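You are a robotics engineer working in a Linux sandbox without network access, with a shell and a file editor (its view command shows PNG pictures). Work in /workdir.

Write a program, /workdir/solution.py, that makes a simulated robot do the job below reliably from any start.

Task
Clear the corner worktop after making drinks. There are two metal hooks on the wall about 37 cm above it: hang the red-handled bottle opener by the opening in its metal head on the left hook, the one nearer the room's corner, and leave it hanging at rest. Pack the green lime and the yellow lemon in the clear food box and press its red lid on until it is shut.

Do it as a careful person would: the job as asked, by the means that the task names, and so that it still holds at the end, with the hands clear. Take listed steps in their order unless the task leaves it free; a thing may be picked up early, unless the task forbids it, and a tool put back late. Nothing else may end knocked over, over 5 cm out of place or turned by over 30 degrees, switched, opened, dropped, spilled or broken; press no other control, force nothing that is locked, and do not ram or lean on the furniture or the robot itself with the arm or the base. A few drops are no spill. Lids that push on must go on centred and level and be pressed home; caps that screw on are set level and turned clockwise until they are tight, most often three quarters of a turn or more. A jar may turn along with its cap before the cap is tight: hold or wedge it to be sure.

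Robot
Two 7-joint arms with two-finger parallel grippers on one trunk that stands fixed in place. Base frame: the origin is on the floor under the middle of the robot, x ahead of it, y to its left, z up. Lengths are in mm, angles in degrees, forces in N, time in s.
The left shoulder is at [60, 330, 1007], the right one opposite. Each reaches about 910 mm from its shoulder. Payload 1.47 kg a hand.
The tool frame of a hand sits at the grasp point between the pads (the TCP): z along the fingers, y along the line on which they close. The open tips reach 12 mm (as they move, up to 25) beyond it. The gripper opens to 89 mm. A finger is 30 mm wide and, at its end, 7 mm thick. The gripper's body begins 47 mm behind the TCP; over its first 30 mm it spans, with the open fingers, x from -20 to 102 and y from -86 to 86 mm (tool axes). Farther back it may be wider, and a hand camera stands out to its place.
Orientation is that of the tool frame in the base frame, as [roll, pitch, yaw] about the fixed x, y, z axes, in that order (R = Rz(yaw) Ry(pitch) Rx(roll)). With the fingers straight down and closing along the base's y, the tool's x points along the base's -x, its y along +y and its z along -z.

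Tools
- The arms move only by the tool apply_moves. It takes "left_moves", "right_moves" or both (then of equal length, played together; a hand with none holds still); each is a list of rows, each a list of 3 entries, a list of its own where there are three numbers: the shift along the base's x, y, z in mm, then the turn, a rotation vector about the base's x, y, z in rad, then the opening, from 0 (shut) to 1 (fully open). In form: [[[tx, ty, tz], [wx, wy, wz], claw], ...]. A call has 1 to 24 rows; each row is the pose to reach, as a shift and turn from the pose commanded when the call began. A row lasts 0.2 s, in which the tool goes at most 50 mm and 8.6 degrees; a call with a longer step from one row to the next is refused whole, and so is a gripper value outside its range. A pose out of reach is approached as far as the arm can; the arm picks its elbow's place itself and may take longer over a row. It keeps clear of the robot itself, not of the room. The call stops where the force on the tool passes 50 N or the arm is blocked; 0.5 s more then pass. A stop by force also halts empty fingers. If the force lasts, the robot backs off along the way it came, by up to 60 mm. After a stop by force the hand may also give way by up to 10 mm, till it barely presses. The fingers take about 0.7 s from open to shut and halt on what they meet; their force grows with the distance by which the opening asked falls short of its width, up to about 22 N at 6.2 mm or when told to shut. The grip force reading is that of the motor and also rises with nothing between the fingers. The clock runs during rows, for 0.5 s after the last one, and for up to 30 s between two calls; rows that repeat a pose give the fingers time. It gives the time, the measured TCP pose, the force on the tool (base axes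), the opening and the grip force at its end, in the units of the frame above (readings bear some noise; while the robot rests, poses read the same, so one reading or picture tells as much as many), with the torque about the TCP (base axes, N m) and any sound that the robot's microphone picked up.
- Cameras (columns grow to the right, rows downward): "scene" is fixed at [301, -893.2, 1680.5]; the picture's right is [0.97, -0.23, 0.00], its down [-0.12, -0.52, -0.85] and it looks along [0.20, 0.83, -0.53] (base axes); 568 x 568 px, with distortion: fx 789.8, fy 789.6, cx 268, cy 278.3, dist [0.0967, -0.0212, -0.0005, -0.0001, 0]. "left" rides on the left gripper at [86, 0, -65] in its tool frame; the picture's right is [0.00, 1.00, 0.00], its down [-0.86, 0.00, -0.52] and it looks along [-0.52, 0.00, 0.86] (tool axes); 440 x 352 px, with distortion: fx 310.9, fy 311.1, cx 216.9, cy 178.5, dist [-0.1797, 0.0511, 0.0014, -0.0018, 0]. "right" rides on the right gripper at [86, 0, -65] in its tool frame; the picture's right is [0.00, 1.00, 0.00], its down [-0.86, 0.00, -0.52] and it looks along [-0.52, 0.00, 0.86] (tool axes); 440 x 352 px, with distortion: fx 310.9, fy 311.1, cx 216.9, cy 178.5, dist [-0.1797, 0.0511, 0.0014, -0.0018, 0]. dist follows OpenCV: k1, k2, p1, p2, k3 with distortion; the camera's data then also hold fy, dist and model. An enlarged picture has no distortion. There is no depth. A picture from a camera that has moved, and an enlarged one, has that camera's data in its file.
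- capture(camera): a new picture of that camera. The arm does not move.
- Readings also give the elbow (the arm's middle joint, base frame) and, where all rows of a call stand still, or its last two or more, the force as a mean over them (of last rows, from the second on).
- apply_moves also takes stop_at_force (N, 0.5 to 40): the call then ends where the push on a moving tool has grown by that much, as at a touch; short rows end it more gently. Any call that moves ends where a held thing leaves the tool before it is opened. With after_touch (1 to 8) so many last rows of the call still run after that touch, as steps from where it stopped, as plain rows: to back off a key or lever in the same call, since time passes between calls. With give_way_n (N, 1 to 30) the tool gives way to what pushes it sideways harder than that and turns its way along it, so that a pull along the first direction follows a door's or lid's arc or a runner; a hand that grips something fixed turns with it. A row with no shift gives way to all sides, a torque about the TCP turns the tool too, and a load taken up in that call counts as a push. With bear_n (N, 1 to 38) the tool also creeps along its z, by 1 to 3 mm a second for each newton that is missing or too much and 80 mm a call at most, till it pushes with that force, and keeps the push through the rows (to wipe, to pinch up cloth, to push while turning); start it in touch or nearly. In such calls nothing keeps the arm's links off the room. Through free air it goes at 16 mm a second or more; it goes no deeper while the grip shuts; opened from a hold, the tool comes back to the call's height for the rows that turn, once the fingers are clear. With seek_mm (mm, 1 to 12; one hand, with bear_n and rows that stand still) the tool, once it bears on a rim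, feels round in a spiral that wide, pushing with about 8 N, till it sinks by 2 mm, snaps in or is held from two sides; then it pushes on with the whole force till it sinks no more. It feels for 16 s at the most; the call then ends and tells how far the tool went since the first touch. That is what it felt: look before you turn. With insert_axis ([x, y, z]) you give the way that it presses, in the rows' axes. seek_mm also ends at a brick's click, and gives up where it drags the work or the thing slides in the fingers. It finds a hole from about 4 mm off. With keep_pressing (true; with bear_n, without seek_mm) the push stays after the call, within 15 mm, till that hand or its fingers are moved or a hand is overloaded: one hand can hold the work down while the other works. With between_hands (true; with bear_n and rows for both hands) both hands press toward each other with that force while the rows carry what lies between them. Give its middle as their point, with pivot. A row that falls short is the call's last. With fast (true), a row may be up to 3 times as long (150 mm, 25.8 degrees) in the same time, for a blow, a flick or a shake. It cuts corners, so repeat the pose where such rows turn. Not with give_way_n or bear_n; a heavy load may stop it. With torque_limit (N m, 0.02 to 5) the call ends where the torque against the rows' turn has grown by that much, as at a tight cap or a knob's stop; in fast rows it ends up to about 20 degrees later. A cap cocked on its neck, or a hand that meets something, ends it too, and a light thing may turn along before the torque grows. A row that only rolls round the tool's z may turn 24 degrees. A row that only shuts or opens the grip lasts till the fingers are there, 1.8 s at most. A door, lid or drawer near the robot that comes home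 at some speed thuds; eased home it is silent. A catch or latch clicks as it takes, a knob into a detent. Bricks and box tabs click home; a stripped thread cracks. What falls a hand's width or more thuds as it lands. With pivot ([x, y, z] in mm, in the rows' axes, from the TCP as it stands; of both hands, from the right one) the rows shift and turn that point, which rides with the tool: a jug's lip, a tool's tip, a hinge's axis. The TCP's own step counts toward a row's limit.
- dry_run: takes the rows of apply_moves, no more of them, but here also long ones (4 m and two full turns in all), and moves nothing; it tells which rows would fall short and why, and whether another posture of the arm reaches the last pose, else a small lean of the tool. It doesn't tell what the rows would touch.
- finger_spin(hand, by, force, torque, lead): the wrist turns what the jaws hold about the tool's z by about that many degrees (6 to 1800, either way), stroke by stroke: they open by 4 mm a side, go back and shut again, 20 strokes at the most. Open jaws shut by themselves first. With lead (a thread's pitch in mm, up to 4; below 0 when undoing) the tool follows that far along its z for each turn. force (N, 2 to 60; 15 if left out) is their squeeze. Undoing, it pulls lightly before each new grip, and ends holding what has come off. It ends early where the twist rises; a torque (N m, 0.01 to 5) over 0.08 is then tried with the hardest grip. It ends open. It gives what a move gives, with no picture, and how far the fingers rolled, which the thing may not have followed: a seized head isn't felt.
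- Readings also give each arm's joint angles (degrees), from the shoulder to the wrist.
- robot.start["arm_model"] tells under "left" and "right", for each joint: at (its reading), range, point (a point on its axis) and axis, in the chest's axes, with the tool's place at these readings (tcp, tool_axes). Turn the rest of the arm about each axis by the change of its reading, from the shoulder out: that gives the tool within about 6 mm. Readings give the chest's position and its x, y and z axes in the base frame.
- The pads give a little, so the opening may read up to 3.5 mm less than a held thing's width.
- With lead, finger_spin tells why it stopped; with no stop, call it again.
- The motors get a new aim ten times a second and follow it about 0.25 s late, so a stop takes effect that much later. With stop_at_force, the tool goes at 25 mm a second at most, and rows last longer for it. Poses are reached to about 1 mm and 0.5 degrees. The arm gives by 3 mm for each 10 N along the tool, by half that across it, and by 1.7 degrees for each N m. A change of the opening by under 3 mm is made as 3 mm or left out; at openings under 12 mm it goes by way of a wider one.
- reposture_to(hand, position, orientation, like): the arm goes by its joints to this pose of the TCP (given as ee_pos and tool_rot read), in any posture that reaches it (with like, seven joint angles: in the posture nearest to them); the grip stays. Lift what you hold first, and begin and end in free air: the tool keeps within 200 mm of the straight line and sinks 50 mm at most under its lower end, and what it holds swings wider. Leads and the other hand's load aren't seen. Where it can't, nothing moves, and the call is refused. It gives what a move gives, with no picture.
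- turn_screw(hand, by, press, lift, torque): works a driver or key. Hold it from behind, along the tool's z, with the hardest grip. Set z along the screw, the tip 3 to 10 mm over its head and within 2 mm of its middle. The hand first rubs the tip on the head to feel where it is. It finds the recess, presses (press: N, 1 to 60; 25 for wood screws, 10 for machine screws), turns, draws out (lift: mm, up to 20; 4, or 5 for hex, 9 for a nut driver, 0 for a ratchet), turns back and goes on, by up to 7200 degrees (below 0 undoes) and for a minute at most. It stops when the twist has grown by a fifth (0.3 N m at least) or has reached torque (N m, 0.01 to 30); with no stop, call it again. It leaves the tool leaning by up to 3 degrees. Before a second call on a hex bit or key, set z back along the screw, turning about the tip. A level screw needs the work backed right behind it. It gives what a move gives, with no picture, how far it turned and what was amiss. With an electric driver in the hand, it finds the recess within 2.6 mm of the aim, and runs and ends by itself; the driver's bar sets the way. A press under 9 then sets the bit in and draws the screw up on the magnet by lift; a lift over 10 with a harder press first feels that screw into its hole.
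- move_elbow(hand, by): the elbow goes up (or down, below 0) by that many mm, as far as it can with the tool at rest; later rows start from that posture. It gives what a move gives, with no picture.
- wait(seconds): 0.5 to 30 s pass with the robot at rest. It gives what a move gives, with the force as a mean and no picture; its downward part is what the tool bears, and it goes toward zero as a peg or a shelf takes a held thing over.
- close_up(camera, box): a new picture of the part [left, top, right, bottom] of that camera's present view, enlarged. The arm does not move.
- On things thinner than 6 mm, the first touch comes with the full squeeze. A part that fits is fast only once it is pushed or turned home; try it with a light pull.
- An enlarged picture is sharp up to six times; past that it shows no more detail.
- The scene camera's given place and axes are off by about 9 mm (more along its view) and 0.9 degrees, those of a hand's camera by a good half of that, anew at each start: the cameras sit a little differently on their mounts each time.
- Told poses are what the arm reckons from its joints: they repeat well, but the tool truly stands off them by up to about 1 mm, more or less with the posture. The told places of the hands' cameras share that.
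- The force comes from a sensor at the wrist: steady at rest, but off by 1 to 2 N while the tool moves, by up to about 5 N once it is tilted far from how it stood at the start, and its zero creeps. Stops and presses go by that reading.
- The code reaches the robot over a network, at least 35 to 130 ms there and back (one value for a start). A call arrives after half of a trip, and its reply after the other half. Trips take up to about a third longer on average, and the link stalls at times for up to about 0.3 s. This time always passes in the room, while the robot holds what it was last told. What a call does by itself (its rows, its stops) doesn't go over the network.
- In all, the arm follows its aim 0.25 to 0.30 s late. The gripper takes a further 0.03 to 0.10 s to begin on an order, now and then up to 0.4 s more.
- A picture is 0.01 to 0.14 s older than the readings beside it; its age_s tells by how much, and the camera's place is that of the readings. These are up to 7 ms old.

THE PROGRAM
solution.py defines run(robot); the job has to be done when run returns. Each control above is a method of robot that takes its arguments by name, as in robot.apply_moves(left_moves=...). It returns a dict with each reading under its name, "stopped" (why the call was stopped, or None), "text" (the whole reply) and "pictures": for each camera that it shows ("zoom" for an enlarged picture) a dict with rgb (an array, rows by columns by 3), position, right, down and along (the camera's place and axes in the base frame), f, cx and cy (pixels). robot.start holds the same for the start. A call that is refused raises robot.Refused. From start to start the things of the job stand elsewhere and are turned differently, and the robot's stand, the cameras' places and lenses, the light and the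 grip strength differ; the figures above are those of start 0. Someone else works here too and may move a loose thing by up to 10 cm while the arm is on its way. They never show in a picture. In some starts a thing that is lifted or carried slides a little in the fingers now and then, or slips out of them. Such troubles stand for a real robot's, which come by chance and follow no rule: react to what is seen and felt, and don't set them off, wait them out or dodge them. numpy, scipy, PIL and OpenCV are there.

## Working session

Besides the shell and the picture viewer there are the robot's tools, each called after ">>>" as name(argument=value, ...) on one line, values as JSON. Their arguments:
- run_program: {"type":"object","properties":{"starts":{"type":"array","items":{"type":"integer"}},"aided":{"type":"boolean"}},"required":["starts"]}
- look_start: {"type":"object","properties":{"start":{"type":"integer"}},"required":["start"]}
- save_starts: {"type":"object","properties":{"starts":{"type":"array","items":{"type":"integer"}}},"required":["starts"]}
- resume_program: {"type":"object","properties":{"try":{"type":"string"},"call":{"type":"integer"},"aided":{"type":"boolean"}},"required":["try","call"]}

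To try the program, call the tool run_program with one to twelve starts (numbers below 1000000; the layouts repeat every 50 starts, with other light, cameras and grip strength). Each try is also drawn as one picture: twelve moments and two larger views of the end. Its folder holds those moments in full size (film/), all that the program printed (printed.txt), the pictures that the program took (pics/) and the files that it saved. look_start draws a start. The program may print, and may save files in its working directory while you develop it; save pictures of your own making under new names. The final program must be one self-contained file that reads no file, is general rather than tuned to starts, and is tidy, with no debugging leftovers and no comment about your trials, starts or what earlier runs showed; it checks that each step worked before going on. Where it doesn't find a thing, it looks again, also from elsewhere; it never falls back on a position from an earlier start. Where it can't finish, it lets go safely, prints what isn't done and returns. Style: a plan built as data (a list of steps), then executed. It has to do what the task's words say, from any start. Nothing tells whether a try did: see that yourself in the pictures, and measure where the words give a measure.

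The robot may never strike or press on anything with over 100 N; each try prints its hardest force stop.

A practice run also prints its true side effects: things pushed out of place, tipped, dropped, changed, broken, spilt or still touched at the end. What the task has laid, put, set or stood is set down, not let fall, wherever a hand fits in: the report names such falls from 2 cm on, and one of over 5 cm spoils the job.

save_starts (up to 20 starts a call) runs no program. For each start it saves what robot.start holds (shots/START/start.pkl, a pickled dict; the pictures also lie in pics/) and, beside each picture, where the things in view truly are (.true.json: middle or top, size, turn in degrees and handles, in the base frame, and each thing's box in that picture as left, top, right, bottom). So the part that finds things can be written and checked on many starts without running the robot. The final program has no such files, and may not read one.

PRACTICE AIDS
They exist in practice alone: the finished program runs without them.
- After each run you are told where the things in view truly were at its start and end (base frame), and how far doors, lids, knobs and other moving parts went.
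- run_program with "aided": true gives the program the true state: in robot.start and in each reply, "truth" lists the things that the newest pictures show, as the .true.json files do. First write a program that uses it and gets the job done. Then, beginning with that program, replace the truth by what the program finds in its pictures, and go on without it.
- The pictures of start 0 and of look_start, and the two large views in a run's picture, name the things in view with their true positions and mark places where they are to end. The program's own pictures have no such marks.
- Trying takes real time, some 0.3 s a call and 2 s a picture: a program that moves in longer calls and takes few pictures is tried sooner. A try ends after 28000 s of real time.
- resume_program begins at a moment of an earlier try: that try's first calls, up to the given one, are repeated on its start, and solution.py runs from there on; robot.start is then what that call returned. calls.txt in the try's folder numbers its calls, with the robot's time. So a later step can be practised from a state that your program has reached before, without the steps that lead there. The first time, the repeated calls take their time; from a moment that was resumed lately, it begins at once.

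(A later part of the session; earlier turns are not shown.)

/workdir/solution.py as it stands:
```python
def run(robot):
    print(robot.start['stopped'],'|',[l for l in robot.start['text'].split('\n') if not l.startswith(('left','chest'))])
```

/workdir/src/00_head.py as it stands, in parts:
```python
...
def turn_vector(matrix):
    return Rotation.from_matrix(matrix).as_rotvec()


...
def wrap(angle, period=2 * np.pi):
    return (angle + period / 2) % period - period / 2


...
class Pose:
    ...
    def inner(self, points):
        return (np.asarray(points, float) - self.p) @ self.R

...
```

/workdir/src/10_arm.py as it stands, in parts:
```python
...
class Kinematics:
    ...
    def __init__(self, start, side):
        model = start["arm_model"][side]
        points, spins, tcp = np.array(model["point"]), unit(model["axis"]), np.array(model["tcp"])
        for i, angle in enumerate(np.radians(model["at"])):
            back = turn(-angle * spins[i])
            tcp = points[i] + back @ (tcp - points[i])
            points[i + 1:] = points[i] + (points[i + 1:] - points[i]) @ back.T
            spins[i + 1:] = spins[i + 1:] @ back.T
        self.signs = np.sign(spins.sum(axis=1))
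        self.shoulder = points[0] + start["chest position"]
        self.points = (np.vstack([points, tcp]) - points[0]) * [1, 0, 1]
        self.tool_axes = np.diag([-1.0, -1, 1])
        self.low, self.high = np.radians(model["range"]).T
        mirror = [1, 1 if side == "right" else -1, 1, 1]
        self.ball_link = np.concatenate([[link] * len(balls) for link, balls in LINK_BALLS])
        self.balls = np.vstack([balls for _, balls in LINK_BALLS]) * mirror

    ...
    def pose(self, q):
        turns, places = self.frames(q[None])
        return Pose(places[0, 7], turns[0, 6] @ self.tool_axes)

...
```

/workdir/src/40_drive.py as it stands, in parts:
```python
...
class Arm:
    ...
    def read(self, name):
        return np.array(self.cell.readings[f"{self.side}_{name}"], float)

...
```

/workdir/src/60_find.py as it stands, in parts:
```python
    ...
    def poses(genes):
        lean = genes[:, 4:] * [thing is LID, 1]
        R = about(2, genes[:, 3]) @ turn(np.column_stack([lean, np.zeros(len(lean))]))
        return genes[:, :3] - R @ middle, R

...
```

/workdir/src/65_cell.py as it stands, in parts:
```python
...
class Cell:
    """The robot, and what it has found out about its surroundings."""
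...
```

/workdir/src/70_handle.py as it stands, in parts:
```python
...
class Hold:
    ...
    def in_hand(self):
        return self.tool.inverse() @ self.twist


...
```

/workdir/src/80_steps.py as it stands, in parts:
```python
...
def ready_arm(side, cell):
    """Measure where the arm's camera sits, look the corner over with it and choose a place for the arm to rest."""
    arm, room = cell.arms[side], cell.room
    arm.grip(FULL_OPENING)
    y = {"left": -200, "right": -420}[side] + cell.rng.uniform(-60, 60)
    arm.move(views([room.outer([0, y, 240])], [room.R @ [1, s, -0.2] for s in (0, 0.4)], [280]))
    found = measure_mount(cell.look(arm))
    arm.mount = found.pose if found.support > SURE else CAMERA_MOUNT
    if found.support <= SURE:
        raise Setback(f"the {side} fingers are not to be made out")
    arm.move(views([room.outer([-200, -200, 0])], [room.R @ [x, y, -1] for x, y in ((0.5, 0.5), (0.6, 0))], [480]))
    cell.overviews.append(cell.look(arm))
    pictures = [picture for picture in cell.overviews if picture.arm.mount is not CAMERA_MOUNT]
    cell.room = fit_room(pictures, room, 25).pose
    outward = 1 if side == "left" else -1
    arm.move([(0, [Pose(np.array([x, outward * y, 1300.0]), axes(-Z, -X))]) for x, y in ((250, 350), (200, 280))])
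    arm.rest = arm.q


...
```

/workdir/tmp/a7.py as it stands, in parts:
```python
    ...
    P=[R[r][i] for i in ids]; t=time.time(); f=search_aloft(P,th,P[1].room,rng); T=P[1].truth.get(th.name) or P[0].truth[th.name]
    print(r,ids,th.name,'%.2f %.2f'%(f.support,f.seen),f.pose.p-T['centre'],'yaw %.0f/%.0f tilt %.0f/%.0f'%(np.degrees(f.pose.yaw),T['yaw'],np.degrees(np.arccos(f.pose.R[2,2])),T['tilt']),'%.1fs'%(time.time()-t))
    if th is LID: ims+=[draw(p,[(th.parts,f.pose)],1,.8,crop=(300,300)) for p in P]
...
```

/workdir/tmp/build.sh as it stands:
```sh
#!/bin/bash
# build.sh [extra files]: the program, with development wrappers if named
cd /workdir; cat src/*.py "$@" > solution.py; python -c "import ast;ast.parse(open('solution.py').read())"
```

```bash
cd /workdir; ls runs/026_start1 runs/029_start7; cat > tmp/wrap.py <<'EOF'


# ================================================================ development wrapper
import pickle as _pk, time as _tm, traceback as _tb
np.set_printoptions(precision=1,suppress=True,linewidth=170)
_LOG=[]; _TRUE={}; _T0=_tm.time(); _STATES=[]; _N=[0]
import re as _re, builtins as _bi
_F=open('dev.txt','w')
def _w(*a): _F.write(_re.sub(r'(?<=\S) +',' ',' '.join(map(str,a))).replace('[ ','[')+'\n'); _F.flush()
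def print(*a,**k): _bi.print(*a); _w(*a)
def _p(c,*a): _w('%6.1f'%c.readings['t'],*a)
_call=Cell.call
def _call2(s,name,**kw):
    _N[0]+=1
    try: rep=_call(s,name,**kw)
    except s.robot.Refused as e: _p(s,'   REFUSED',name,str(e)[:150]); raise
    if name=='capture':
        _TRUE.clear(); _TRUE.update({t['name']:t for t in rep.get('truth') or []})
        a=s.arms[kw['camera']]
        _LOG.append(dict(data=rep['pictures'][a.side],side=a.side,readings={k:v for k,v in s.readings.items() if k not in('pictures','truth','arm_model')},truth=dict(_TRUE),
            mount=(a.mount.p,a.mount.R),room=s.room and (s.room.p,s.room.R),poses={t.name:(p.p,p.R) for t,p in s.poses.items()},held=a.held and (a.held.name,a.in_hand.p,a.in_hand.R)))
    elif rep.get('heard') or (rep.get('stopped') and 'as much as was asked' not in rep['stopped']): _p(s,'   !',name,rep.get('stopped'),rep.get('heard'))
    if 'bear_n' in kw:
        a=s.arms['left' if 'left_moves' in kw else 'right']; _p(s,'   bear',kw['bear_n'],a.pose.p,a.read('force'))
    return rep
Cell.call=_call2
def _err(th,pose):
    t=_TRUE.get(th.name)
    if not t or 'centre' not in t: return ''
    return 'err %s %.0f°'%(pose.p-t['centre'],np.degrees(wrap(pose.yaw-np.radians(t['yaw']),2*np.pi if th is OPENER else np.pi)))
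_fit=fit; _last=[]
def fit(*a,**k):
    f=_fit(*a,**k); _last.append(f); del _last[:-3]; return f
_bf=best_fit
def best_fit(*a,**k):
    f=_bf(*a,**k); _last.append(f); return f
_spot=Cell.spot
def _spot2(s,pic,th,*a):
    old=s.poses.get(th); ok=_spot(s,pic,th,*a); f=_last[-1]
    quiet=a and a[0]>.72 and (not ok or (old and f.pose.gap(old)[0]<4))
    if not quiet and (ok or not a or a[0]<.6): _p(s,'    #%d'%(len(_LOG)-1),th.name,'seen' if ok else 'NOT SEEN','%.2f/%.2f'%(f.support,f.seen),f.pose.p,'moved %.0f'%f.pose.gap(old)[0] if old else '',_err(th,f.pose))
    return ok
Cell.spot=_spot2
_insp=Cell.inspect
def _insp2(s,th,place):
    _insp(s,th,place); f=_last[-1]; q=s.poses.get(th)
    _p(s,'    #%d'%(len(_LOG)-1),'inspect',th.name,'%.2f'%f.merit,q and (q.p,'tilt %.0f'%np.degrees(np.arccos(min(q.R[2,2],1))),_err(th,q)))
Cell.inspect=_insp2
_look=Cell.look
def _look2(s,arm,*a,**k):
    try: return _look(s,arm,*a,**k)
    finally:
        if arm.held: _p(s,'    #%d'%(len(_LOG)-1),'in hand %.2f'%max(f.support for f in _last[-3:]),arm.in_hand.p,np.degrees(turn_vector(arm.in_hand.R)),'w',arm.width,_err(arm.held,arm.pose@arm.in_hand))
Cell.look=_look2
_cg=choose_grasp
def choose_grasp(c,th,on):
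    t=_tm.time(); g=_cg(c,th,on); _p(c,'  grasp',th.name,g and (g.arm.side,(c.poses[th]@g.hold.tool).R[:,2].round(2).tolist(),'k%.0f'%np.degrees(g.hold.twist.yaw),'o%.0f'%g.opening),'%.1fs'%(_tm.time()-t)); return g
_feel=Arm.feel
def _feel2(s,goal,force,*a):
    r=_feel(s,goal,force,*a)
    if r>1.6: _p(s.cell,'   feel left %.1f'%r,s.pose.p-goal.p,s.pose.p,s.read('force'))
    return r
Arm.feel=_feel2
_travel=Arm.travel
def _travel2(s,goal):
    t=s.cell.readings['t']; n=len(s.shunned); r=_travel(s,goal)
    if not r or len(s.shunned)>n or s.held: _p(s.cell,'   travel',s.side,r,'shunned',len(s.shunned)-n,'%.0fs'%(s.cell.readings['t']-t),np.degrees(goal).round())
    return r
Arm.travel=_travel2
_lg=let_go
def let_go(c,arm,spare):
    th=arm.held; w=arm.width; r=_lg(c,arm,spare)
    _p(c,'   let go',th.name,r,'w %.1f->%.1f'%(w,arm.width),c.poses[th].p,'in box',c.poses[BOX].inner(c.poses[th].p) if BOX in c.poses and th is not OPENER else '',arm.read('force')); return r
_dr=drag
def drag(c,th):
    _p(c,'  DRAG',th.name); return _dr(c,th)
_sd=set_down
def set_down(c,arm):
    _p(c,'  SET DOWN',arm.held.name); return _sd(c,arm)
_mm=measure_mount
def measure_mount(p):
    f=_mm(p); _w('   mount %.2f'%f.support,f.pose.p-CAMERA_MOUNT.p); return f
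def _state(c):
    P=lambda p: p and (p.p,p.R)
    return dict(room=P(c.room),hook=P(c.hook),poses={t.name:P(p) for t,p in c.poses.items()},missing={t.name:P(p) for t,p in c.missing.items()},
        arms={s:dict(mount=P(a.mount),rest=a.rest,aim=a.aim) for s,a in c.arms.items()},t=c.readings['t'],n=_N[0])
_co=carry_out
def carry_out(c,step):
    _STATES.append((step.name,_state(c)))
    _p(c,'STEP',step.name,'(real %.0fs, call %d)'%(_tm.time()-_T0,_N[0])); r=_co(c,step)
    if 'corner' in step.name or 'ready' in step.name: _p(c,'   room',c.room.p,'%.2f'%np.degrees(c.room.yaw))
    if 'hook' in step.name and r: _p(c,'   hook',c.hook.p,c.room.inner(c.hook.p))
    return r
_run=run
def run(robot):
    try: _run(robot)
    except Exception: print(_tb.format_exc())
    finally:
        _pk.dump(({k:v for k,v in robot.start.items()},_LOG),open('log.pkl','wb')); _pk.dump(_STATES,open('states.pkl','wb')); print('END real %.0fs'%(_tm.time()-_T0))
EOF
tmp/build.sh tmp/wrap.py; python -c "
import solution"; rm -f dev.txt; ls
```

```text
runs/026_start1:
calls.txt
film
film.png
log.pkl
pics
printed.txt
solution.py

runs/029_start7:
calls.txt
film
film.png
printed.txt
solution.py
old
pics
runs
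shots
solution.py
src
start0
tmp
```

>>> run_program(starts=[1,7,13,5], aided=true)

```text
start 1: the program ran to its end; ended at 714 s after 453 calls; force stops 0; side effects: none; picture: runs/030_start1/film.png
truly, at the start (base frame, mm): bottle opener middle [685.0, 155.0, 812.0], turned 93.0 degrees; left corner hook top [853.0, 158.0, 1172.0], turned -90.0 degrees; lime middle [555.0, 146.0, 823.0], turned -179.0 degrees; food box middle [450.0, 50.0, 830.0], turned -6.0 degrees; lemon middle [647.0, -40.0, 828.0], turned -96.0 degrees; light switch middle [455.0, 440.0, 1236.0], turned to 6.0 degrees (shut -6.0, open 6.0)
truly, at the end (base frame, mm): bottle opener middle [851.0, 158.0, 1108.0], turned 167.0 degrees; left corner hook top [853.0, 158.0, 1172.0], turned -90.0 degrees; food box middle [450.0, 53.0, 830.0], turned -6.0 degrees; light switch middle [455.0, 440.0, 1236.0], turned to 6.0 degrees (shut -6.0, open 6.0)
truly, parts that move: light switch turns from -6 (shut) to 6 (open) degrees: 6 at the start, 6 to 6 on the way, 6 at the end
Setback: the lid slipped out of the hand.
Setback: the left hand does not reach that far.
Setback: the left hand does not reach that far.
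Setback: the left hand does not reach that far.
Setback: the left hand does not reach that far.
Setback: the left hand does not reach that far.
Setback: the left hand does not reach that far.
Not done: press the lid shut.
END real 765s

start 7: the program ran to its end; ended at 809 s after 525 calls; force stops 0; side effects: none; picture: runs/030_start7/film.png
truly, at the start (base frame, mm): bottle opener middle [848.0, 226.0, 812.0], turned -63.0 degrees; left corner hook top [903.0, 158.0, 1172.0], turned -90.0 degrees; lime middle [657.0, 216.0, 823.0], turned 96.0 degrees; food box middle [485.0, 17.0, 830.0], turned 4.0 degrees; lemon middle [765.0, -81.0, 828.0], turned 178.0 degrees; light switch middle [505.0, 440.0, 1236.0], turned to 6.0 degrees (shut -6.0, open 6.0)
truly, at the end (base frame, mm): bottle opener middle [901.0, 157.0, 1108.0], turned -175.0 degrees; left corner hook top [903.0, 158.0, 1172.0], turned -90.0 degrees; food box middle [482.0, 16.0, 830.0], turned 4.0 degrees; light switch middle [505.0, 440.0, 1236.0], turned to 6.0 degrees (shut -6.0, open 6.0)
truly, parts that move: light switch turns from -6 (shut) to 6 (open) degrees: 6 at the start, 6 to 6 on the way, 6 at the end; left pan cupboard door turns from 0 (shut) to 88 (open) degrees: 0 at the start, 0 to 0 on the way, 0 at the end; left hob knob turns from 0 (shut) to 160 (open) degrees: 0 at the start, 0 to 0 on the way, 0 at the end
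Setback: the lid slipped out of the hand.
Setback: the lid slipped out of the hand.
Setback: the left hand does not reach that far.
Setback: the left hand does not reach that far.
Setback: the left hand does not reach that far.
Setback: the left hand does not reach that far.
Setback: the left hand does not reach that far.
Setback: the left hand does not reach that far.
Not done: press the lid shut.
END real 858s

start 13: the program ran to its end; ended at 1483 s after 886 calls; force stops 0; side effects: none; picture: runs/030_start13/film.png
truly, at the start (base frame, mm): bottle opener middle [691.0, 384.0, 812.0], turned 83.0 degrees; left corner hook top [753.0, 258.0, 1172.0], turned -90.0 degrees; lime middle [385.0, 468.0, 823.0], turned -93.0 degrees; food box middle [526.0, 240.0, 830.0], turned 29.0 degrees; lemon middle [698.0, 112.0, 828.0], turned 2.0 degrees; lid middle [409.0, -30.0, 813.0], turned 0.0 degrees
truly, at the end (base frame, mm): bottle opener middle [372.0, 139.0, 811.0], turned 178.0 degrees; left corner hook top [753.0, 258.0, 1172.0], turned -90.0 degrees; lime middle [501.0, 217.0, 827.0], turned -68.0 degrees; food box middle [529.0, 238.0, 830.0], turned 29.0 degrees; lemon middle [552.0, 246.0, 833.0], turned 78.0 degrees; light switch middle [355.0, 540.0, 1236.0], turned to 6.0 degrees (shut -6.0, open 6.0)
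truly, parts that move: right pan cupboard door turns from 0 (shut) to 100 (open) degrees: 0 at the start, 0 to 0 on the way, 0 at the end; light switch turns from -6 (shut) to 6 (open) degrees: 6 at the start, 6 to 6 on the way, 6 at the end
Setback: the bottle opener slipped out of the hand.
Setback: the left hand was stopped: stopped in row 6 (left hand): the arm was blocked (forearm on something outside); the commanded pose is now the measured one.
Setback: the bottle opener could not be picked up.
Setback: the bottle opener could not be picked up.
Setback: the bottle opener could not be picked up.
Setback: the bottle opener could not be picked up.
Not done: hang the bottle opener.
Setback: the fingers did not catch the lid.
Setback: the fingers did not catch the lid.
Setback: the fingers did not catch the lid.
Setback: the fingers did not catch the lid.
Setback: the fingers did not catch the lid.
Setback: the fingers did not catch the lid.
Not done: put the lid on.
Not done: press the lid shut.
END real 1489s

start 5: the program ran to its end; ended at 935 s after 588 calls; force stops 0; side effects: food box was pushed out of place; picture: runs/030_start5/film.png
truly, at the start (base frame, mm): bottle opener middle [858.0, 261.0, 812.0], turned -89.0 degrees; left corner hook top [903.0, 108.0, 1172.0], turned -90.0 degrees; lime middle [496.0, 211.0, 823.0], turned -2.0 degrees; food box middle [715.0, 3.0, 830.0], turned 78.0 degrees; lemon middle [844.0, -234.0, 828.0], turned -180.0 degrees; light switch middle [505.0, 390.0, 1236.0], turned to 6.0 degrees (shut -6.0, open 6.0)
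truly, at the end (base frame, mm): bottle opener middle [899.0, 108.0, 1108.0], turned 137.0 degrees; left corner hook top [903.0, 108.0, 1172.0], turned -90.0 degrees; food box middle [543.0, 7.0, 830.0], turned 121.0 degrees; lemon middle [558.0, -20.0, 833.0], turned -6.0 degrees; light switch middle [505.0, 390.0, 1236.0], turned to 6.0 degrees (shut -6.0, open 6.0)
truly, parts that move: light switch turns from -6 (shut) to 6 (open) degrees: 6 at the start, 6 to 6 on the way, 6 at the end; left pan cupboard door turns from 0 (shut) to 88 (open) degrees: 0 at the start, 0 to 0 on the way, 0 at the end
Setback: the left hand was stopped: stopped in row 3 (left hand): the arm was blocked (forearm on something outside); the commanded pose is now the measured one.
Setback: the left arm finds no free way.
Setback: the lid slipped out of the hand.
Setback: the right hand does not reach that far.
Setback: the left hand does not reach that far.
Setback: the left hand does not reach that far.
Setback: the left hand does not reach that far.
Setback: the left hand does not reach that far.
Setback: the left hand does not reach that far.
Setback: the left hand does not reach that far.
Not done: press the lid shut.
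END real 1018s
```

```bash
cd /workdir; ls runs/030_start1; cat runs/030_start1/dev.txt | cut -c1-170
```

```text
calls.txt
dev.txt
film
film.png
log.pkl
pics
printed.txt
solution.py
states.pkl
   0.0 STEP find the corner (real 0s, call 0)
   0.0 room [868.5 464.5 800. ] 1.38
   0.0 STEP ready the right arm (real 0s, call 0)
   mount 0.94 [2.7 0.6 3.1]
  24.7 room [884.8 449.2 800. ] -0.29
  24.7 STEP ready the left arm (real 22s, call 16)
   mount 1.00 [-4.5 -4.3 -2.3]
  62.4 room [884.7 449.5 800. ] -0.30
  62.4 STEP look the worktop over (real 54s, call 45)
  62.4 #3 food box seen 0.99/1.00 [451.7 49.7 830.3] err [1.7 -0.3 0.3] 1°
  62.4 #3 lid seen 0.84/1.00 [514.8 -131.6 813.2] err [5.8 -1.6 0.2] -1°
  62.4 #3 bottle opener seen 0.84/1.00 [683.8 154.6 811.5] err [-1.2 -0.4 -0.5] 4°
  62.4 #3 lime seen 0.98/1.00 [553.4 144.9 823. ] err [-1.6 -1.1 0. ] -7°
  62.4 #3 lemon seen 1.00/1.00 [647.8 -42.6 828. ] err [0.8 -2.6 0. ] 7°
  62.4 STEP find the left hook (real 54s, call 45)
 114.5 hook [871.7 159.3 1222. ] [-5. -290.2 422. ]
 114.5 STEP hang the bottle opener (real 99s, call 88)
 114.5 grasp bottle opener ('left', [0.14, 0.28, -0.95], 'k0', 'o44') 3.6s
 135.6 #7 lime seen 0.98/0.59 [557.4 145.9 823.1] moved 4 err [2.4 -0.1 0.1] -2°
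 135.6 #7 bottle opener seen 0.81/1.00 [685.1 153.1 811.2] moved 2 err [0.1 -1.9 -0.8] 0°
 140.8 #8 bottle opener seen 0.84/0.65 [660.7 90.8 811.5] moved 67 err [0.7 0.8 -0.5] 0°
 144.4 grasp bottle opener ('left', [0.17, 0.26, -0.95], 'k0', 'o44') 3.7s
 151.9 #9 bottle opener seen 0.82/1.00 [660. 88.2 811.2] moved 3 err [-0. -1.8 -0.8] 1°
 157.2 #10 bottle opener seen 0.80/0.97 [659.7 87.6 811.4] moved 1 err [-0.3 -2.4 -0.6] 1°
 168.2 #11 in hand 0.84 [13.7 -0.1 26.3] [-169.4 -2.1 -19.9] w 22.3 err [0.1 -3.3 -1.2] 1°
 176.1 #12 in hand 0.64 [13.2 0. 25.9] [-171.7 -1. -19.1] w 22.3 err [-3.5 0.6 -1.5] 1°
 198.8 feel left 2.3 [-0.6 -0.2 2.2] [817.2 162.3 1090.5] [-0.1 2.5 2.1]
 200.5 let go bottle opener True w 22.3->46.4 [841.7 159.3 1105.8] in box [0.4 2.4 1.7]
 211.6 STEP pack the lime (real 209s, call 147)
 211.6 grasp lime ('left', [0.0, 0.0, -1.0], 'k0', 'o68') 0.9s
 225.8 #16 lime seen 0.97/1.00 [555.3 146. 823.3] moved 2 err [0.3 0. 0.3] -4°
 230.7 #17 lime seen 0.98/1.00 [556.3 146.4 823.7] moved 1 err [1.3 0.4 0.7] -3°
 241.9 #18 in hand 0.87 [0.3 -0.6 15. ] [-179.7 -4.1 -4.7] w 44.7 err [1.6 0.6 0.7] -6°
 249.8 #19 in hand 0.57 [-0.1 -0.6 15.8] [-179.7 -4. -5.2] w 44.7 err [1.2 -1. -0.8] -6°
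 249.8 #19 food box seen 0.90/0.44 [451.4 50.2 829.7] moved 1 err [1.4 0.2 -0.3] 1°
 252.8 #20 in hand 0.60 [-0.4 -0.4 16.2] [-179.6 -0.4 -5.9] w 44.7 err [1.2 -0. -1. ] -6°
 252.8 #20 food box seen 0.77/0.66 [450.7 49. 830.2] moved 1 err [0.7 -1. 0.2] 1°
 262.0 let go lime True w 44.7->50.5 [482.7 48.9 831.2] in box [-31.8 -2.8 1. ] [-0.3 -0.5 -0.2]
 271.8 #21 food box seen 1.00/1.00 [451.6 50.3 829.7] moved 0 err [1.6 0.3 -0.3] -0°
 271.8 #21 lime seen 0.88/1.00 [481.4 50.9 827. ] moved 2 err [0.4 1.9 0. ] -6°
 271.8 STEP pack the lemon (real 275s, call 186)
 271.8 grasp lemon ('right', [0.0, 0.0, -1.0], 'k0', 'o78') 0.5s
 312.6 #22 lemon seen 0.80/1.00 [648.2 -41.5 827.9] moved 1 err [1.2 -1.5 -0.1] -3°
 317.6 #23 lemon seen 0.77/1.00 [647.9 -41.4 827.8] moved 0 err [0.9 -1.4 -0.2] -3°
 328.4 #24 in hand 0.82 [-1.5 -0.3 17.3] [179.7 0.5 -5. ] w 54.5 err [0.5 0.2 -3.7] -3°
 339.4 #25 in hand 0.96 [-2.9 0.2 19.4] [179.6 -1.4 -8.5] w 54.5 err [-1.1 -1.7 -5.8] -2°
 339.4 #25 food box seen 0.96/0.55 [449.6 49.5 829.1] moved 2 err [-0.4 -0.5 -0.9] -1°
 339.4 #25 lime seen 0.99/0.55 [479.4 50.6 827. ] moved 1 err [-1.6 1.6 0. ] -4°
 342.4 #26 in hand 0.95 [-2.9 0.2 19.6] [179.5 -3.5 -7.9] w 54.5 err [-1.4 -0.8 -6. ] -0°
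 342.4 #26 food box seen 0.98/0.76 [449.6 50.1 829.3] moved 1 err [-0.4 0.1 -0.7] -1°
 342.4 #26 lime seen 0.85/1.00 [479.7 51. 827. ] moved 0 err [-1.3 2. -0. ] -1°
 351.7 let go lemon True w 54.5->60.0 [422.8 51. 841.2] in box [26.7 1.6 11.9] [0. 0.3 0. ]
 363.6 #27 food box seen 1.00/1.00 [451. 51.8 830.1] moved 0 err [1. 0.8 0.1] 0°
 363.6 #27 lemon seen 0.88/1.00 [427.2 55.6 831.9] moved 6 err [3.2 3.6 -0.1] -0°
 363.6 STEP put the lid on (real 372s, call 246)
 363.6 grasp lid ('left', [0.0, 0.0, -1.0], 'k0', 'o34') 0.2s
 405.7 #28 lid seen 0.81/0.94 [510.4 -130.8 813.2] moved 4 err [1.4 -0.8 0.2] 1°
 410.5 #29 lid seen 0.76/0.89 [510.5 -130.8 812.6] moved 1 err [1.5 -0.8 -0.4] 0°
 417.4 feel left 6.1 [0.6 -0.5 6.1] [499.3 -173.9 842.2] [-0.2 -0.5 0.4]
 419.9 ! apply_moves stopped in row 3 (left hand): the held thing left the tool; the commanded pose is now the measured one None
Setback: the lid slipped out of the hand.
 440.5 #33 inspect lid 0.97 (array([517.5, -119.5, 813.6]), 'tilt 4', 'err [1.5 0.5 0.6] 1°')
 440.5 grasp lid ('left', [0.07, -0.02, -1.0], 'k0', 'o34') 0.2s
 453.7 #34 lid seen 0.82/0.93 [517.2 -120.3 813.1] moved 1 err [1.2 -0.3 0.1] -0°
 458.8 #35 lid seen 0.75/0.89 [517.8 -119.9 813.5] moved 1 err [1.8 0.1 0.5] 0°
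 465.8 feel left 7.1 [-0.1 0.4 7.1] [534.5 -78.7 844.1] [-0.4 -0.4 0.1]
 470.8 #36 in hand 0.93 [-12.5 42.5 32. ] [-0.3 -176.7 -0. ] w 11.9 err [1. 0.4 -1. ] 1°
 483.8 #37 in hand 0.86 [-12.5 42.4 32.1] [-0.2 -176.6 -0.3] w 11.9 err [0.1 0. -0.3] 0°
 483.8 #37 food box seen 1.00/0.70 [451.5 50.7 829.9] moved 2 err [1.5 -0.3 -0.1] 0°
 483.8 #37 lemon seen 0.80/0.91 [428.7 55.2 831.9] moved 3 err [4.7 3.2 -0.1] -6°
 497.1 feel left 5.1 [-0.1 -0.2 5.1] [433. 12. 891.1] [-0.3 0.3 0.6]
 498.2 #38 in hand 0.92 [-12.5 42.3 32.1] [-0.2 -176.4 -0.3] w 11.9 err [0.6 -0.3 -0.9] 0°
 499.9 let go lid True w 11.9->24.1 [451.6 52.7 860.1] in box [0.1 -2. 30.2] [-0.1 -0.6 -0.2]
 507.8 STEP press the lid shut (real 529s, call 341)
 513.0 #40 lid seen 1.00/0.70 [452.1 53.6 860.3] moved 1 err [1.1 -0.4 -0.7] -0°
 521.2 feel left 6.1 [0.5 -0. 6.1] [453.1 53.7 889.3] [-0.2 -0.4 0.4]
 523.9 bear 15 [454. 52.8 888.6] [-4.6 3.3 15.3]
 526.6 bear 26 [454.8 52.3 888.5] [-8.3 5. 26.8]
 529.3 ! apply_moves None snap
 529.3 bear 38 [455.7 51.5 887.5] [-9. 6.4 36. ]
Setback: the left hand does not reach that far.
 543.7 #42 lid seen 1.00/0.69 [451.2 53.6 859.3] moved 2 err [0.2 -0.4 0.3] 0°
 552.2 feel left 4.8 [0.1 0.1 4.8] [452.3 53.9 888. ] [0.1 -0.6 0.2]
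 554.9 bear 15 [453.3 52.9 887.8] [-3.9 2.8 15. ]
 557.6 bear 26 [454. 52.1 887.5] [-6.7 5.2 25.2]
 560.2 bear 38 [455.3 51.5 887.5] [-9.7 6.7 37.6]
Setback: the left hand does not reach that far.
 574.7 #44 lid seen 1.00/0.69 [451.3 53.6 859.2] moved 1 err [0.3 -0.4 0.2] -0°
 583.1 feel left 5.2 [-0. -0.2 5.2] [452.2 53.7 888.4] [0.1 -0.4 0.4]
 586.0 bear 15 [453.3 52.9 887.8] [-4.1 3.2 15.2]
 588.7 bear 26 [454.3 52.3 887.5] [-8. 4.8 27. ]
 591.3 bear 38 [455.5 51.3 887.2] [-8.7 6.3 36.1]
Setback: the left hand does not reach that far.
 606.0 #46 lid seen 1.00/0.68 [451. 53.7 859. ] moved 2 err [1. -0.3 -0. ] -0°
 614.5 feel left 4.9 [0.2 0.2 4.9] [452.3 54.1 888.1] [0.1 -0.5 0.3]
 617.2 bear 15 [453.6 53.1 887.5] [-4.2 3. 13.9]
 619.9 bear 26 [454.5 52.2 887.4] [-6.8 5.5 25.4]
 622.6 bear 38 [455.5 51.7 887.5] [-9.3 6.6 37.8]
Setback: the left hand does not reach that far.
 637.1 #48 lid seen 1.00/0.69 [450.9 53.2 859.1] moved 2 err [0.9 -0.8 0.1] 0°
 645.3 feel left 5.0 [0.3 0.1 5. ] [452. 53.4 888.2] [0.1 -0.3 0.3]
 648.0 bear 15 [452.9 52.8 887.7] [-4.6 3.5 15.5]
 650.7 bear 26 [454.1 51.9 887.5] [-7.2 5.5 25.1]
 653.4 bear 38 [455. 51.2 887.3] [-8.7 6.3 36.1]
Setback: the left hand does not reach that far.
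 667.7 #50 lid seen 1.00/0.69 [450.9 53.2 859. ] moved 1 err [0.9 -0.8 -0. ] -0°
 676.2 feel left 4.9 [-0.1 0.2 4.9] [451.6 53.7 888.1] [0. -0.4 0.3]
 678.9 bear 15 [452.5 52.8 887.6] [-4.9 3.1 15.1]
 681.6 bear 26 [453.7 51.8 887.5] [-7.5 5.5 25.4]
 684.3 bear 38 [454.8 51.3 887.3] [-9.1 6.3 36.1]
Setback: the left hand does not reach that far.
Not done: press the lid shut.
 693.2 STEP withdraw the hands (real 747s, call 437)
END real 765s
```

```bash
cd /workdir; cat runs/030_start13/dev.txt | cut -c1-170 | awk 'NR>12' | head -150
```

```text
  61.1 #3 lime seen 0.98/1.00 [384.4 466.8 823. ] err [-0.6 -1.2 -0. ] 0°
  61.1 #3 lemon seen 0.89/1.00 [697.1 114.4 828. ] err [-0.9 2.4 0. ] 4°
  61.1 STEP find the left hook (real 53s, call 42)
  93.0 hook [771.7 254.9 1221.9] [-5. -300.4 421.9]
  93.0 STEP hang the bottle opener (real 79s, call 64)
  93.0 grasp bottle opener ('left', [0.18, 0.25, -0.95], 'k0', 'o44') 3.1s
 112.5 #7 bottle opener seen 0.83/1.00 [690.1 380.6 811.4] moved 4 err [-0.9 -3.4 -0.6] 1°
 117.6 #8 bottle opener seen 0.85/0.87 [689.9 378.1 811.5] moved 3 err [-1.1 -5.9 -0.5] 1°
 128.4 #9 in hand 0.83 [13.5 -0.3 25.5] [-175.9 -1.2 -23.7] w 22.4 err [-1.2 -6.2 -1.3] 0°
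 130.9 ! apply_moves stopped in row 6 (left hand): the held thing left the tool; the commanded pose is now the measured one None
Setback: the bottle opener slipped out of the hand.
 170.7 #13 inspect bottle opener 0.83 (array([683.5, 298.7, 811.4]), 'tilt 0', 'err [-2.5 -3.3 0.4] 3°')
 170.7 grasp bottle opener ('left', [0.17, 0.26, -0.95], 'k0', 'o44') 3.4s
 179.7 #14 bottle opener seen 0.78/1.00 [683.6 298.9 811.3] moved 0 err [-2.4 -3.1 0.3] 2°
 184.8 #15 bottle opener seen 0.75/0.87 [683.8 297.2 811.3] moved 2 err [-2.2 -4.8 0.3] 2°
 195.4 #16 in hand 0.80 [12.9 -0.3 27.1] [-162.6 -3.6 -24.4] w 22.4 err [-1.7 -6.1 -2.1] 1°
 206.6 travel left True shunned 0 11s [-80. -27. 51. 92. 51. 93. -35.]
 207.7 #17 in hand 0.65 [13.2 0.1 26.5] [-159. -2.9 -21.4] w 22.4 err [-3.5 -0.6 -1.9] 2°
 209.3 travel left True shunned 0 2s [-87. -25. 56. 89. 53. 97. -35.]
 216.6 feel left 2.2 [-0. 2.1 -0.8] [671. 284.1 1183.4] [-0.3 -0.7 -1.5]
 223.3 ! apply_moves stopped in row 6 (left hand): the arm was blocked (forearm on something outside); the commanded pose is now the measured one None
Setback: the left hand was stopped: stopped in row 6 (left hand): the arm was blocked (forearm on something outside); the commanded pose is now the measured one.
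 232.4 SET DOWN bottle opener
 252.3 feel left 12.3 [0.3 -0.6 12.2] [377.7 128.7 832.4] [-0.5 0.4 0.7]
 253.7 let go bottle opener True w 19.5->35.1 [357.9 136.3 811.7] in box [0.7 0.5 1.7]
 257.6 grasp bottle opener ('left', [-0.0, 0.34, -0.94], 'k0', 'o44') 8.8s
 272.1 #18 bottle opener NOT SEEN 0.54/1.00 [373. 136.8 811.5] moved 15 err [1. -2.2 0.5] 1°
 280.9 #19 lemon seen 0.98/0.78 [693.2 111.2 828. ] moved 6 err [-4.8 -0.8 0. ] 4°
 287.5 #21 inspect bottle opener 0.77 (array([371.2, 137.4, 812.2]), 'tilt 0', 'err [-0.8 -1.6 1.2] -0°')
 287.5 grasp bottle opener ('left', [0.01, 0.34, -0.94], 'k0', 'o44') 7.7s
 305.1 #22 bottle opener NOT SEEN 0.54/0.85 [374.3 136.9 811.2] moved 3 err [2.3 -2.1 0.2] 1°
 321.1 #25 inspect bottle opener 0.78 (array([371.4, 137.3, 812. ]), 'tilt 0', 'err [-0.6 -1.7 1. ] -0°')
 321.1 grasp bottle opener ('left', [0.01, 0.34, -0.94], 'k0', 'o44') 7.7s
 338.5 #26 bottle opener NOT SEEN 0.53/0.85 [373.9 137.4 811.3] moved 3 err [1.9 -1.6 0.3] 1°
 354.3 #29 inspect bottle opener 0.77 (array([371.5, 137.7, 812.1]), 'tilt 0', 'err [-0.5 -1.3 1.1] -0°')
 354.3 grasp bottle opener ('left', [0.01, 0.34, -0.94], 'k0', 'o44') 8.2s
 372.4 #30 bottle opener NOT SEEN 0.51/0.85 [373.6 137.2 811.3] moved 2 err [1.6 -1.8 0.3] 1°
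 388.2 #33 inspect bottle opener 0.76 (array([371.7, 137.5, 812.1]), 'tilt 0', 'err [-0.3 -1.5 1.1] -0°')
 388.2 grasp bottle opener ('left', [0.01, 0.34, -0.94], 'k0', 'o44') 8.1s
 406.1 #34 bottle opener NOT SEEN 0.54/0.85 [373.4 136.9 811.4] moved 2 err [1.4 -2.1 0.4] 1°
 421.7 #37 inspect bottle opener 0.79 (array([371.5, 137.6, 812.1]), 'tilt 0', 'err [-0.5 -1.4 1.1] -0°')
 421.7 grasp bottle opener ('left', [0.01, 0.34, -0.94], 'k0', 'o44') 8.2s
 439.8 #38 bottle opener NOT SEEN 0.53/0.83 [373.3 137.4 811.4] moved 2 err [1.3 -1.6 0.4] 1°
Setback: the bottle opener could not be picked up.
 464.8 #42 inspect bottle opener 0.76 (array([371.8, 137.6, 812. ]), 'tilt 0', 'err [-0.2 -1.4 1. ] -0°')
 464.8 grasp bottle opener ('left', [0.01, 0.34, -0.94], 'k0', 'o44') 7.1s
 481.9 #43 bottle opener NOT SEEN 0.53/0.85 [373.9 137.5 811.3] moved 2 err [1.9 -1.5 0.3] 1°
 497.5 #46 inspect bottle opener 0.77 (array([371.6, 138. , 812.4]), 'tilt 0', 'err [-0.4 -1. 1.4] -0°')
 497.5 grasp bottle opener ('left', [0.01, 0.34, -0.94], 'k0', 'o44') 6.9s
 514.3 #47 bottle opener NOT SEEN 0.51/0.85 [373.8 137.2 811.3] moved 3 err [1.8 -1.8 0.3] 1°
 530.0 #50 inspect bottle opener 0.78 (array([372. , 137.6, 812.2]), 'tilt 0', 'err [0. -1.4 1.2] -0°')
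 530.0 grasp bottle opener ('left', [0.01, 0.34, -0.94], 'k0', 'o44') 7.0s
 546.7 #51 bottle opener NOT SEEN 0.53/0.85 [374.2 137.2 811.2] moved 2 err [2.2 -1.8 0.2] 1°
 563.0 #54 inspect bottle opener 0.78 (array([371.9, 137.8, 812.3]), 'tilt 0', 'err [-0.1 -1.2 1.3] -0°')
 563.0 grasp bottle opener ('left', [0.01, 0.34, -0.94], 'k0', 'o44') 6.6s
 579.5 #55 bottle opener NOT SEEN 0.52/0.85 [374.3 137.3 811.2] moved 3 err [2.3 -1.7 0.2] 1°
 596.7 #58 inspect bottle opener 0.79 (array([371.7, 137.6, 812.2]), 'tilt 0', 'err [-0.3 -1.4 1.2] -0°')
 596.7 grasp bottle opener ('left', [0.01, 0.34, -0.94], 'k0', 'o44') 8.0s
 614.7 #59 bottle opener NOT SEEN 0.50/0.83 [373.5 137.2 811.4] moved 2 err [1.5 -1.8 0.4] 1°
 629.6 #62 inspect bottle opener 0.77 (array([371.7, 137.6, 812. ]), 'tilt 0', 'err [-0.3 -1.4 1. ] -1°')
 629.6 grasp bottle opener ('left', [0.01, 0.34, -0.94], 'k0', 'o44') 7.1s
 646.8 #63 bottle opener NOT SEEN 0.53/0.84 [374.3 137.2 811.3] moved 3 err [2.3 -1.8 0.3] 1°
Setback: the bottle opener could not be picked up.
 673.0 #67 inspect bottle opener 0.78 (array([371.7, 137.9, 812.4]), 'tilt 0', 'err [-0.3 -1.1 1.4] -0°')
 673.0 grasp bottle opener ('left', [0.01, 0.34, -0.94], 'k0', 'o44') 7.1s
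 690.0 #68 bottle opener NOT SEEN 0.53/0.85 [373.9 137.6 811.3] moved 2 err [1.9 -1.4 0.3] 1°
 705.3 #71 inspect bottle opener 0.78 (array([371.7, 137.6, 812.3]), 'tilt 0', 'err [-0.3 -1.4 1.3] -0°')
 705.3 grasp bottle opener ('left', [0.01, 0.34, -0.94], 'k0', 'o44') 6.9s
 721.9 #72 bottle opener NOT SEEN 0.53/0.85 [374. 137.3 811.3] moved 3 err [2. -1.7 0.3] 1°
 740.1 #75 inspect bottle opener 0.77 (array([371.5, 137.7, 812.1]), 'tilt 0', 'err [-0.5 -1.3 1.1] -0°')
 740.1 grasp bottle opener ('left', [0.01, 0.34, -0.94], 'k0', 'o44') 7.8s
 757.9 #76 bottle opener NOT SEEN 0.52/0.84 [373.5 137.4 811.4] moved 2 err [1.5 -1.6 0.4] 1°
 772.8 #79 inspect bottle opener 0.76 (array([371.8, 137.7, 812.1]), 'tilt 0', 'err [-0.2 -1.3 1.1] -0°')
 772.8 grasp bottle opener ('left', [0.01, 0.34, -0.94], 'k0', 'o44') 6.6s
 789.1 #80 bottle opener seen 0.60/0.85 [374.3 137.1 811.3] moved 3 err [2.3 -1.9 0.3] 1°
 794.1 #81 bottle opener NOT SEEN 0.53/0.81 [374. 136.4 811.4] moved 1 err [2. -2.6 0.4] 2°
 811.4 #84 inspect bottle opener 0.75 (array([371.8, 137.9, 812.4]), 'tilt 0', 'err [-0.2 -1.1 1.4] -0°')
 811.4 grasp bottle opener ('left', [0.01, 0.34, -0.94], 'k0', 'o44') 6.5s
 827.5 #85 bottle opener seen 0.56/0.84 [374.3 137.1 811.2] moved 3 err [2.3 -1.9 0.2] 1°
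 832.5 #86 bottle opener NOT SEEN 0.53/0.81 [373.8 136.2 811.4] moved 1 err [1.8 -2.8 0.4] 2°
 849.9 #89 inspect bottle opener 0.79 (array([371.9, 137.7, 812.3]), 'tilt 0', 'err [-0.1 -1.3 1.3] -0°')
 849.9 grasp bottle opener ('left', [0.01, 0.34, -0.94], 'k0', 'o44') 6.6s
 866.4 #90 bottle opener NOT SEEN 0.49/0.85 [373.5 137.3 811.5] moved 2 err [1.5 -1.7 0.5] 1°
Setback: the bottle opener could not be picked up.
 891.9 #94 inspect bottle opener 0.79 (array([371.7, 137.7, 812.2]), 'tilt 0', 'err [-0.3 -1.3 1.2] -0°')
 891.9 grasp bottle opener ('left', [0.01, 0.34, -0.94], 'k0', 'o44') 7.9s
 909.4 #95 bottle opener NOT SEEN 0.50/0.83 [373.8 137.3 811.3] moved 2 err [1.8 -1.7 0.3] 1°
 927.3 #98 inspect bottle opener 0.78 (array([371.9, 137.3, 812.1]), 'tilt 0', 'err [-0.1 -1.7 1.1] -0°')
 927.3 grasp bottle opener ('left', [0.01, 0.34, -0.94], 'k0', 'o44') 7.9s
 945.0 #99 bottle opener NOT SEEN 0.52/0.85 [374. 137.2 811.3] moved 2 err [2. -1.8 0.3] 1°
 961.0 #102 inspect bottle opener 0.77 (array([371.6, 137.5, 812.2]), 'tilt 0', 'err [-0.4 -1.5 1.2] -0°')
 961.0 grasp bottle opener ('left', [0.01, 0.34, -0.94], 'k0', 'o44') 8.1s
 978.9 #103 bottle opener NOT SEEN 0.53/0.85 [373.5 137.1 811.4] moved 2 err [1.5 -1.9 0.4] 1°
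 994.8 #106 inspect bottle opener 0.76 (array([371.7, 137.6, 812.2]), 'tilt 0', 'err [-0.3 -1.4 1.2] -0°')
 994.8 grasp bottle opener ('left', [0.01, 0.34, -0.94], 'k0', 'o44') 7.0s
1011.6 #107 bottle opener NOT SEEN 0.50/0.85 [373.9 137.4 811.3] moved 2 err [1.9 -1.6 0.3] 1°
1026.8 #110 inspect bottle opener 0.80 (array([372. , 137.5, 812.1]), 'tilt 0', 'err [0. -1.5 1.1] -0°')
1026.8 grasp bottle opener ('left', [0.01, 0.34, -0.94], 'k0', 'o44') 6.4s
1042.8 #111 bottle opener NOT SEEN 0.50/0.84 [373.6 137.3 811.4] moved 2 err [1.6 -1.7 0.4] 1°
1058.4 #114 inspect bottle opener 0.79 (array([371.9, 137.7, 812.2]), 'tilt 0', 'err [-0.1 -1.3 1.2] -0°')
1058.4 grasp bottle opener ('left', [0.01, 0.34, -0.94], 'k0', 'o44') 7.4s
1075.9 #115 bottle opener NOT SEEN 0.55/0.85 [374. 137. 811.3] moved 2 err [2. -2. 0.3] 1°
Setback: the bottle opener could not be picked up.
Not done: hang the bottle opener.
1085.8 STEP pack the lime (real 1145s, call 628)
1085.8 grasp lime ('left', [0.01, 0.21, -0.98], 'k0', 'o68') 0.8s
1097.9 #117 lime seen 0.93/1.00 [385.4 464.5 823.1] moved 2 err [0.4 -3.5 0.1] -3°
1102.8 #118 lime seen 0.96/1.00 [385.3 464.2 822.9] moved 0 err [0.3 -3.8 -0.1] 1°
1113.5 #119 in hand 0.58 [-0.8 -0.2 17.5] [3.9 -166.4 -0.3] w 44.5 err [0.6 -1.9 -1.3] 1°
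1118.6 #120 in hand 0.56 [-1.8 -0.3 19.1] [8.4 -165.6 -0.8] w 44.5 err [0.6 -2.1 -3.4] -3°
1118.6 #120 food box seen 1.00/0.43 [528.3 238.7 829.8] moved 1 err [-0.7 -1.3 -0.2] 0°
1121.8 #121 in hand 0.56 [-1.9 0. 18.7] [6.4 -166.2 -0.6] w 44.5 err [-0.1 -1.6 -1.6] -1°
1121.8 #121 food box seen 0.93/0.65 [529.2 238.1 830.3] moved 1 err [0.2 -1.9 0.3] 1°
1130.6 let go lime True w 44.5->49.9 [502.2 218.8 830.4] in box [-33. -3.4 0.2] [-0.9 -1.4 -1.1]
1140.6 #122 food box seen 1.00/0.95 [526.8 237.5 830.6] moved 0 err [-1.2 -1.5 0.6] -1°
1140.6 #122 lime seen 0.99/1.00 [502.2 215.8 827.1] moved 3 err [0.2 -3.2 0.1] -4°
1140.6 STEP pack the lemon (real 1197s, call 665)
1140.6 grasp lemon ('left', [0.21, 0.0, -0.98], 'k0', 'o78') 0.3s
1148.0 #123 lemon seen 0.98/1.00 [699.6 111. 828.6] moved 4 err [1.6 -1. 0.6] -1°
1152.8 #124 lemon seen 0.96/1.00 [698.9 110.7 828.9] moved 1 err [0.9 -1.3 0.9] -2°
1163.4 #125 in hand 0.69 [-2.1 -0.2 15.3] [-1.7 -177.9 0.3] w 54.1 err [2.6 -1. -0.7] -1°
1171.0 #126 in hand 0.83 [-3.7 0. 17.9] [0.6 179.2 -0.3] w 54.1 err [0.1 2.5 -3.7] -1°
1171.0 #126 food box seen 1.00/0.42 [527.8 238.2 829.9] moved 1 err [-0.2 -0.8 -0.1] -1°
1173.8 #127 in hand 0.83 [-4.5 0.3 19. ] [0.7 176.7 -0.3] w 54.1 err [-0.5 3.9 -5.3] -1°
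1173.8 #127 food box seen 1.00/0.59 [527.5 237.9 830. ] moved 0 err [-0.5 -1.1 0. ] -1°
1173.8 #127 lime seen 0.81/1.00 [503.5 215.1 827.1] moved 1 err [1.5 -3.9 0.1] -4°
1183.0 let go lemon True w 54.1->60.1 [546.7 249.7 842.3] in box [22.5 0.8 12.3] [-0.3 -1.2 -0.9]
1189.7 #128 food box seen 1.00/0.90 [528.2 236.2 830.4] moved 0 err [-0.8 -1.8 0.4] -0°
1189.7 #128 lemon seen 0.93/1.00 [551.4 246.2 831.7] moved 6 err [-0.6 0.2 -1.3] -3°
1189.7 STEP put the lid on (real 1247s, call 696)
1189.7 grasp lid ('left', [0.0, 0.0, -1.0], 'k0', 'o34') 0.1s
1199.5 #129 lid seen 0.76/0.94 [408.4 -30.9 813.6] moved 2 err [-0.6 -0.9 0.6] 1°
1204.3 #130 lid seen 0.75/0.91 [408.4 -31.5 812.5] moved 1 err [-0.6 -1.5 -0.5] 0°
1210.8 feel left 7.4 [0.4 0.4 7.3] [396.8 -73.6 843.4] [-0.2 -1. -0.4]
Setback: the fingers did not catch the lid.
1241.8 #134 inspect lid 0.73 (array([408.9, -17.5, 814.2]), 'tilt 0', 'err [-0.1 -0.5 1.2] -1°')
1241.8 grasp lid ('left', [0.0, 0.0, -1.0], 'k0', 'o34') 0.1s
1251.9 #135 lid seen 0.71/0.94 [407.4 -17.4 813.3] moved 2 err [-1.6 -0.4 0.3] 1°
1256.7 #136 lid seen 0.75/0.91 [407.8 -18.5 812.5] moved 1 err [-1.2 -1.5 -0.5] -0°
1263.1 feel left 7.5 [1. 0.3 7.4] [397.4 -60.8 843.5] [-0.7 -1.1 -0.3]
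Setback: the fingers did not catch the lid.
1292.3 #140 inspect lid 0.74 (array([409.5, -5.2, 814.3]), 'tilt 0', 'err [0.5 -1.2 1.3] -1°')
1292.3 grasp lid ('left', [0.0, 0.0, -1.0], 'k0', 'o34') 0.1s
1300.5 #141 lid seen 0.74/0.93 [407.5 -4.8 813.4] moved 2 err [-1.5 -0.8 0.4] 1°
1305.3 #142 lid seen 0.73/0.91 [407.9 -5.5 812.5] moved 1 err [-1.1 -1.5 -0.5] 0°
1311.9 feel left 7.3 [0.3 0.5 7.3] [397. -47.8 843.3] [-0.5 -0.8 -0.6]
Setback: the fingers did not catch the lid.
1340.4 #146 inspect lid 0.73 (array([408.7, 9.9, 814.1]), 'tilt 0', 'err [0.7 -1.1 1.1] -1°')
1340.4 grasp lid ('left', [0.0, 0.0, -1.0], 'k0', 'o34') 0.1s
1348.7 #147 lid seen 0.78/0.87 [406.8 9. 813.3] moved 2 err [-1.2 -2. 0.3] -0°
```

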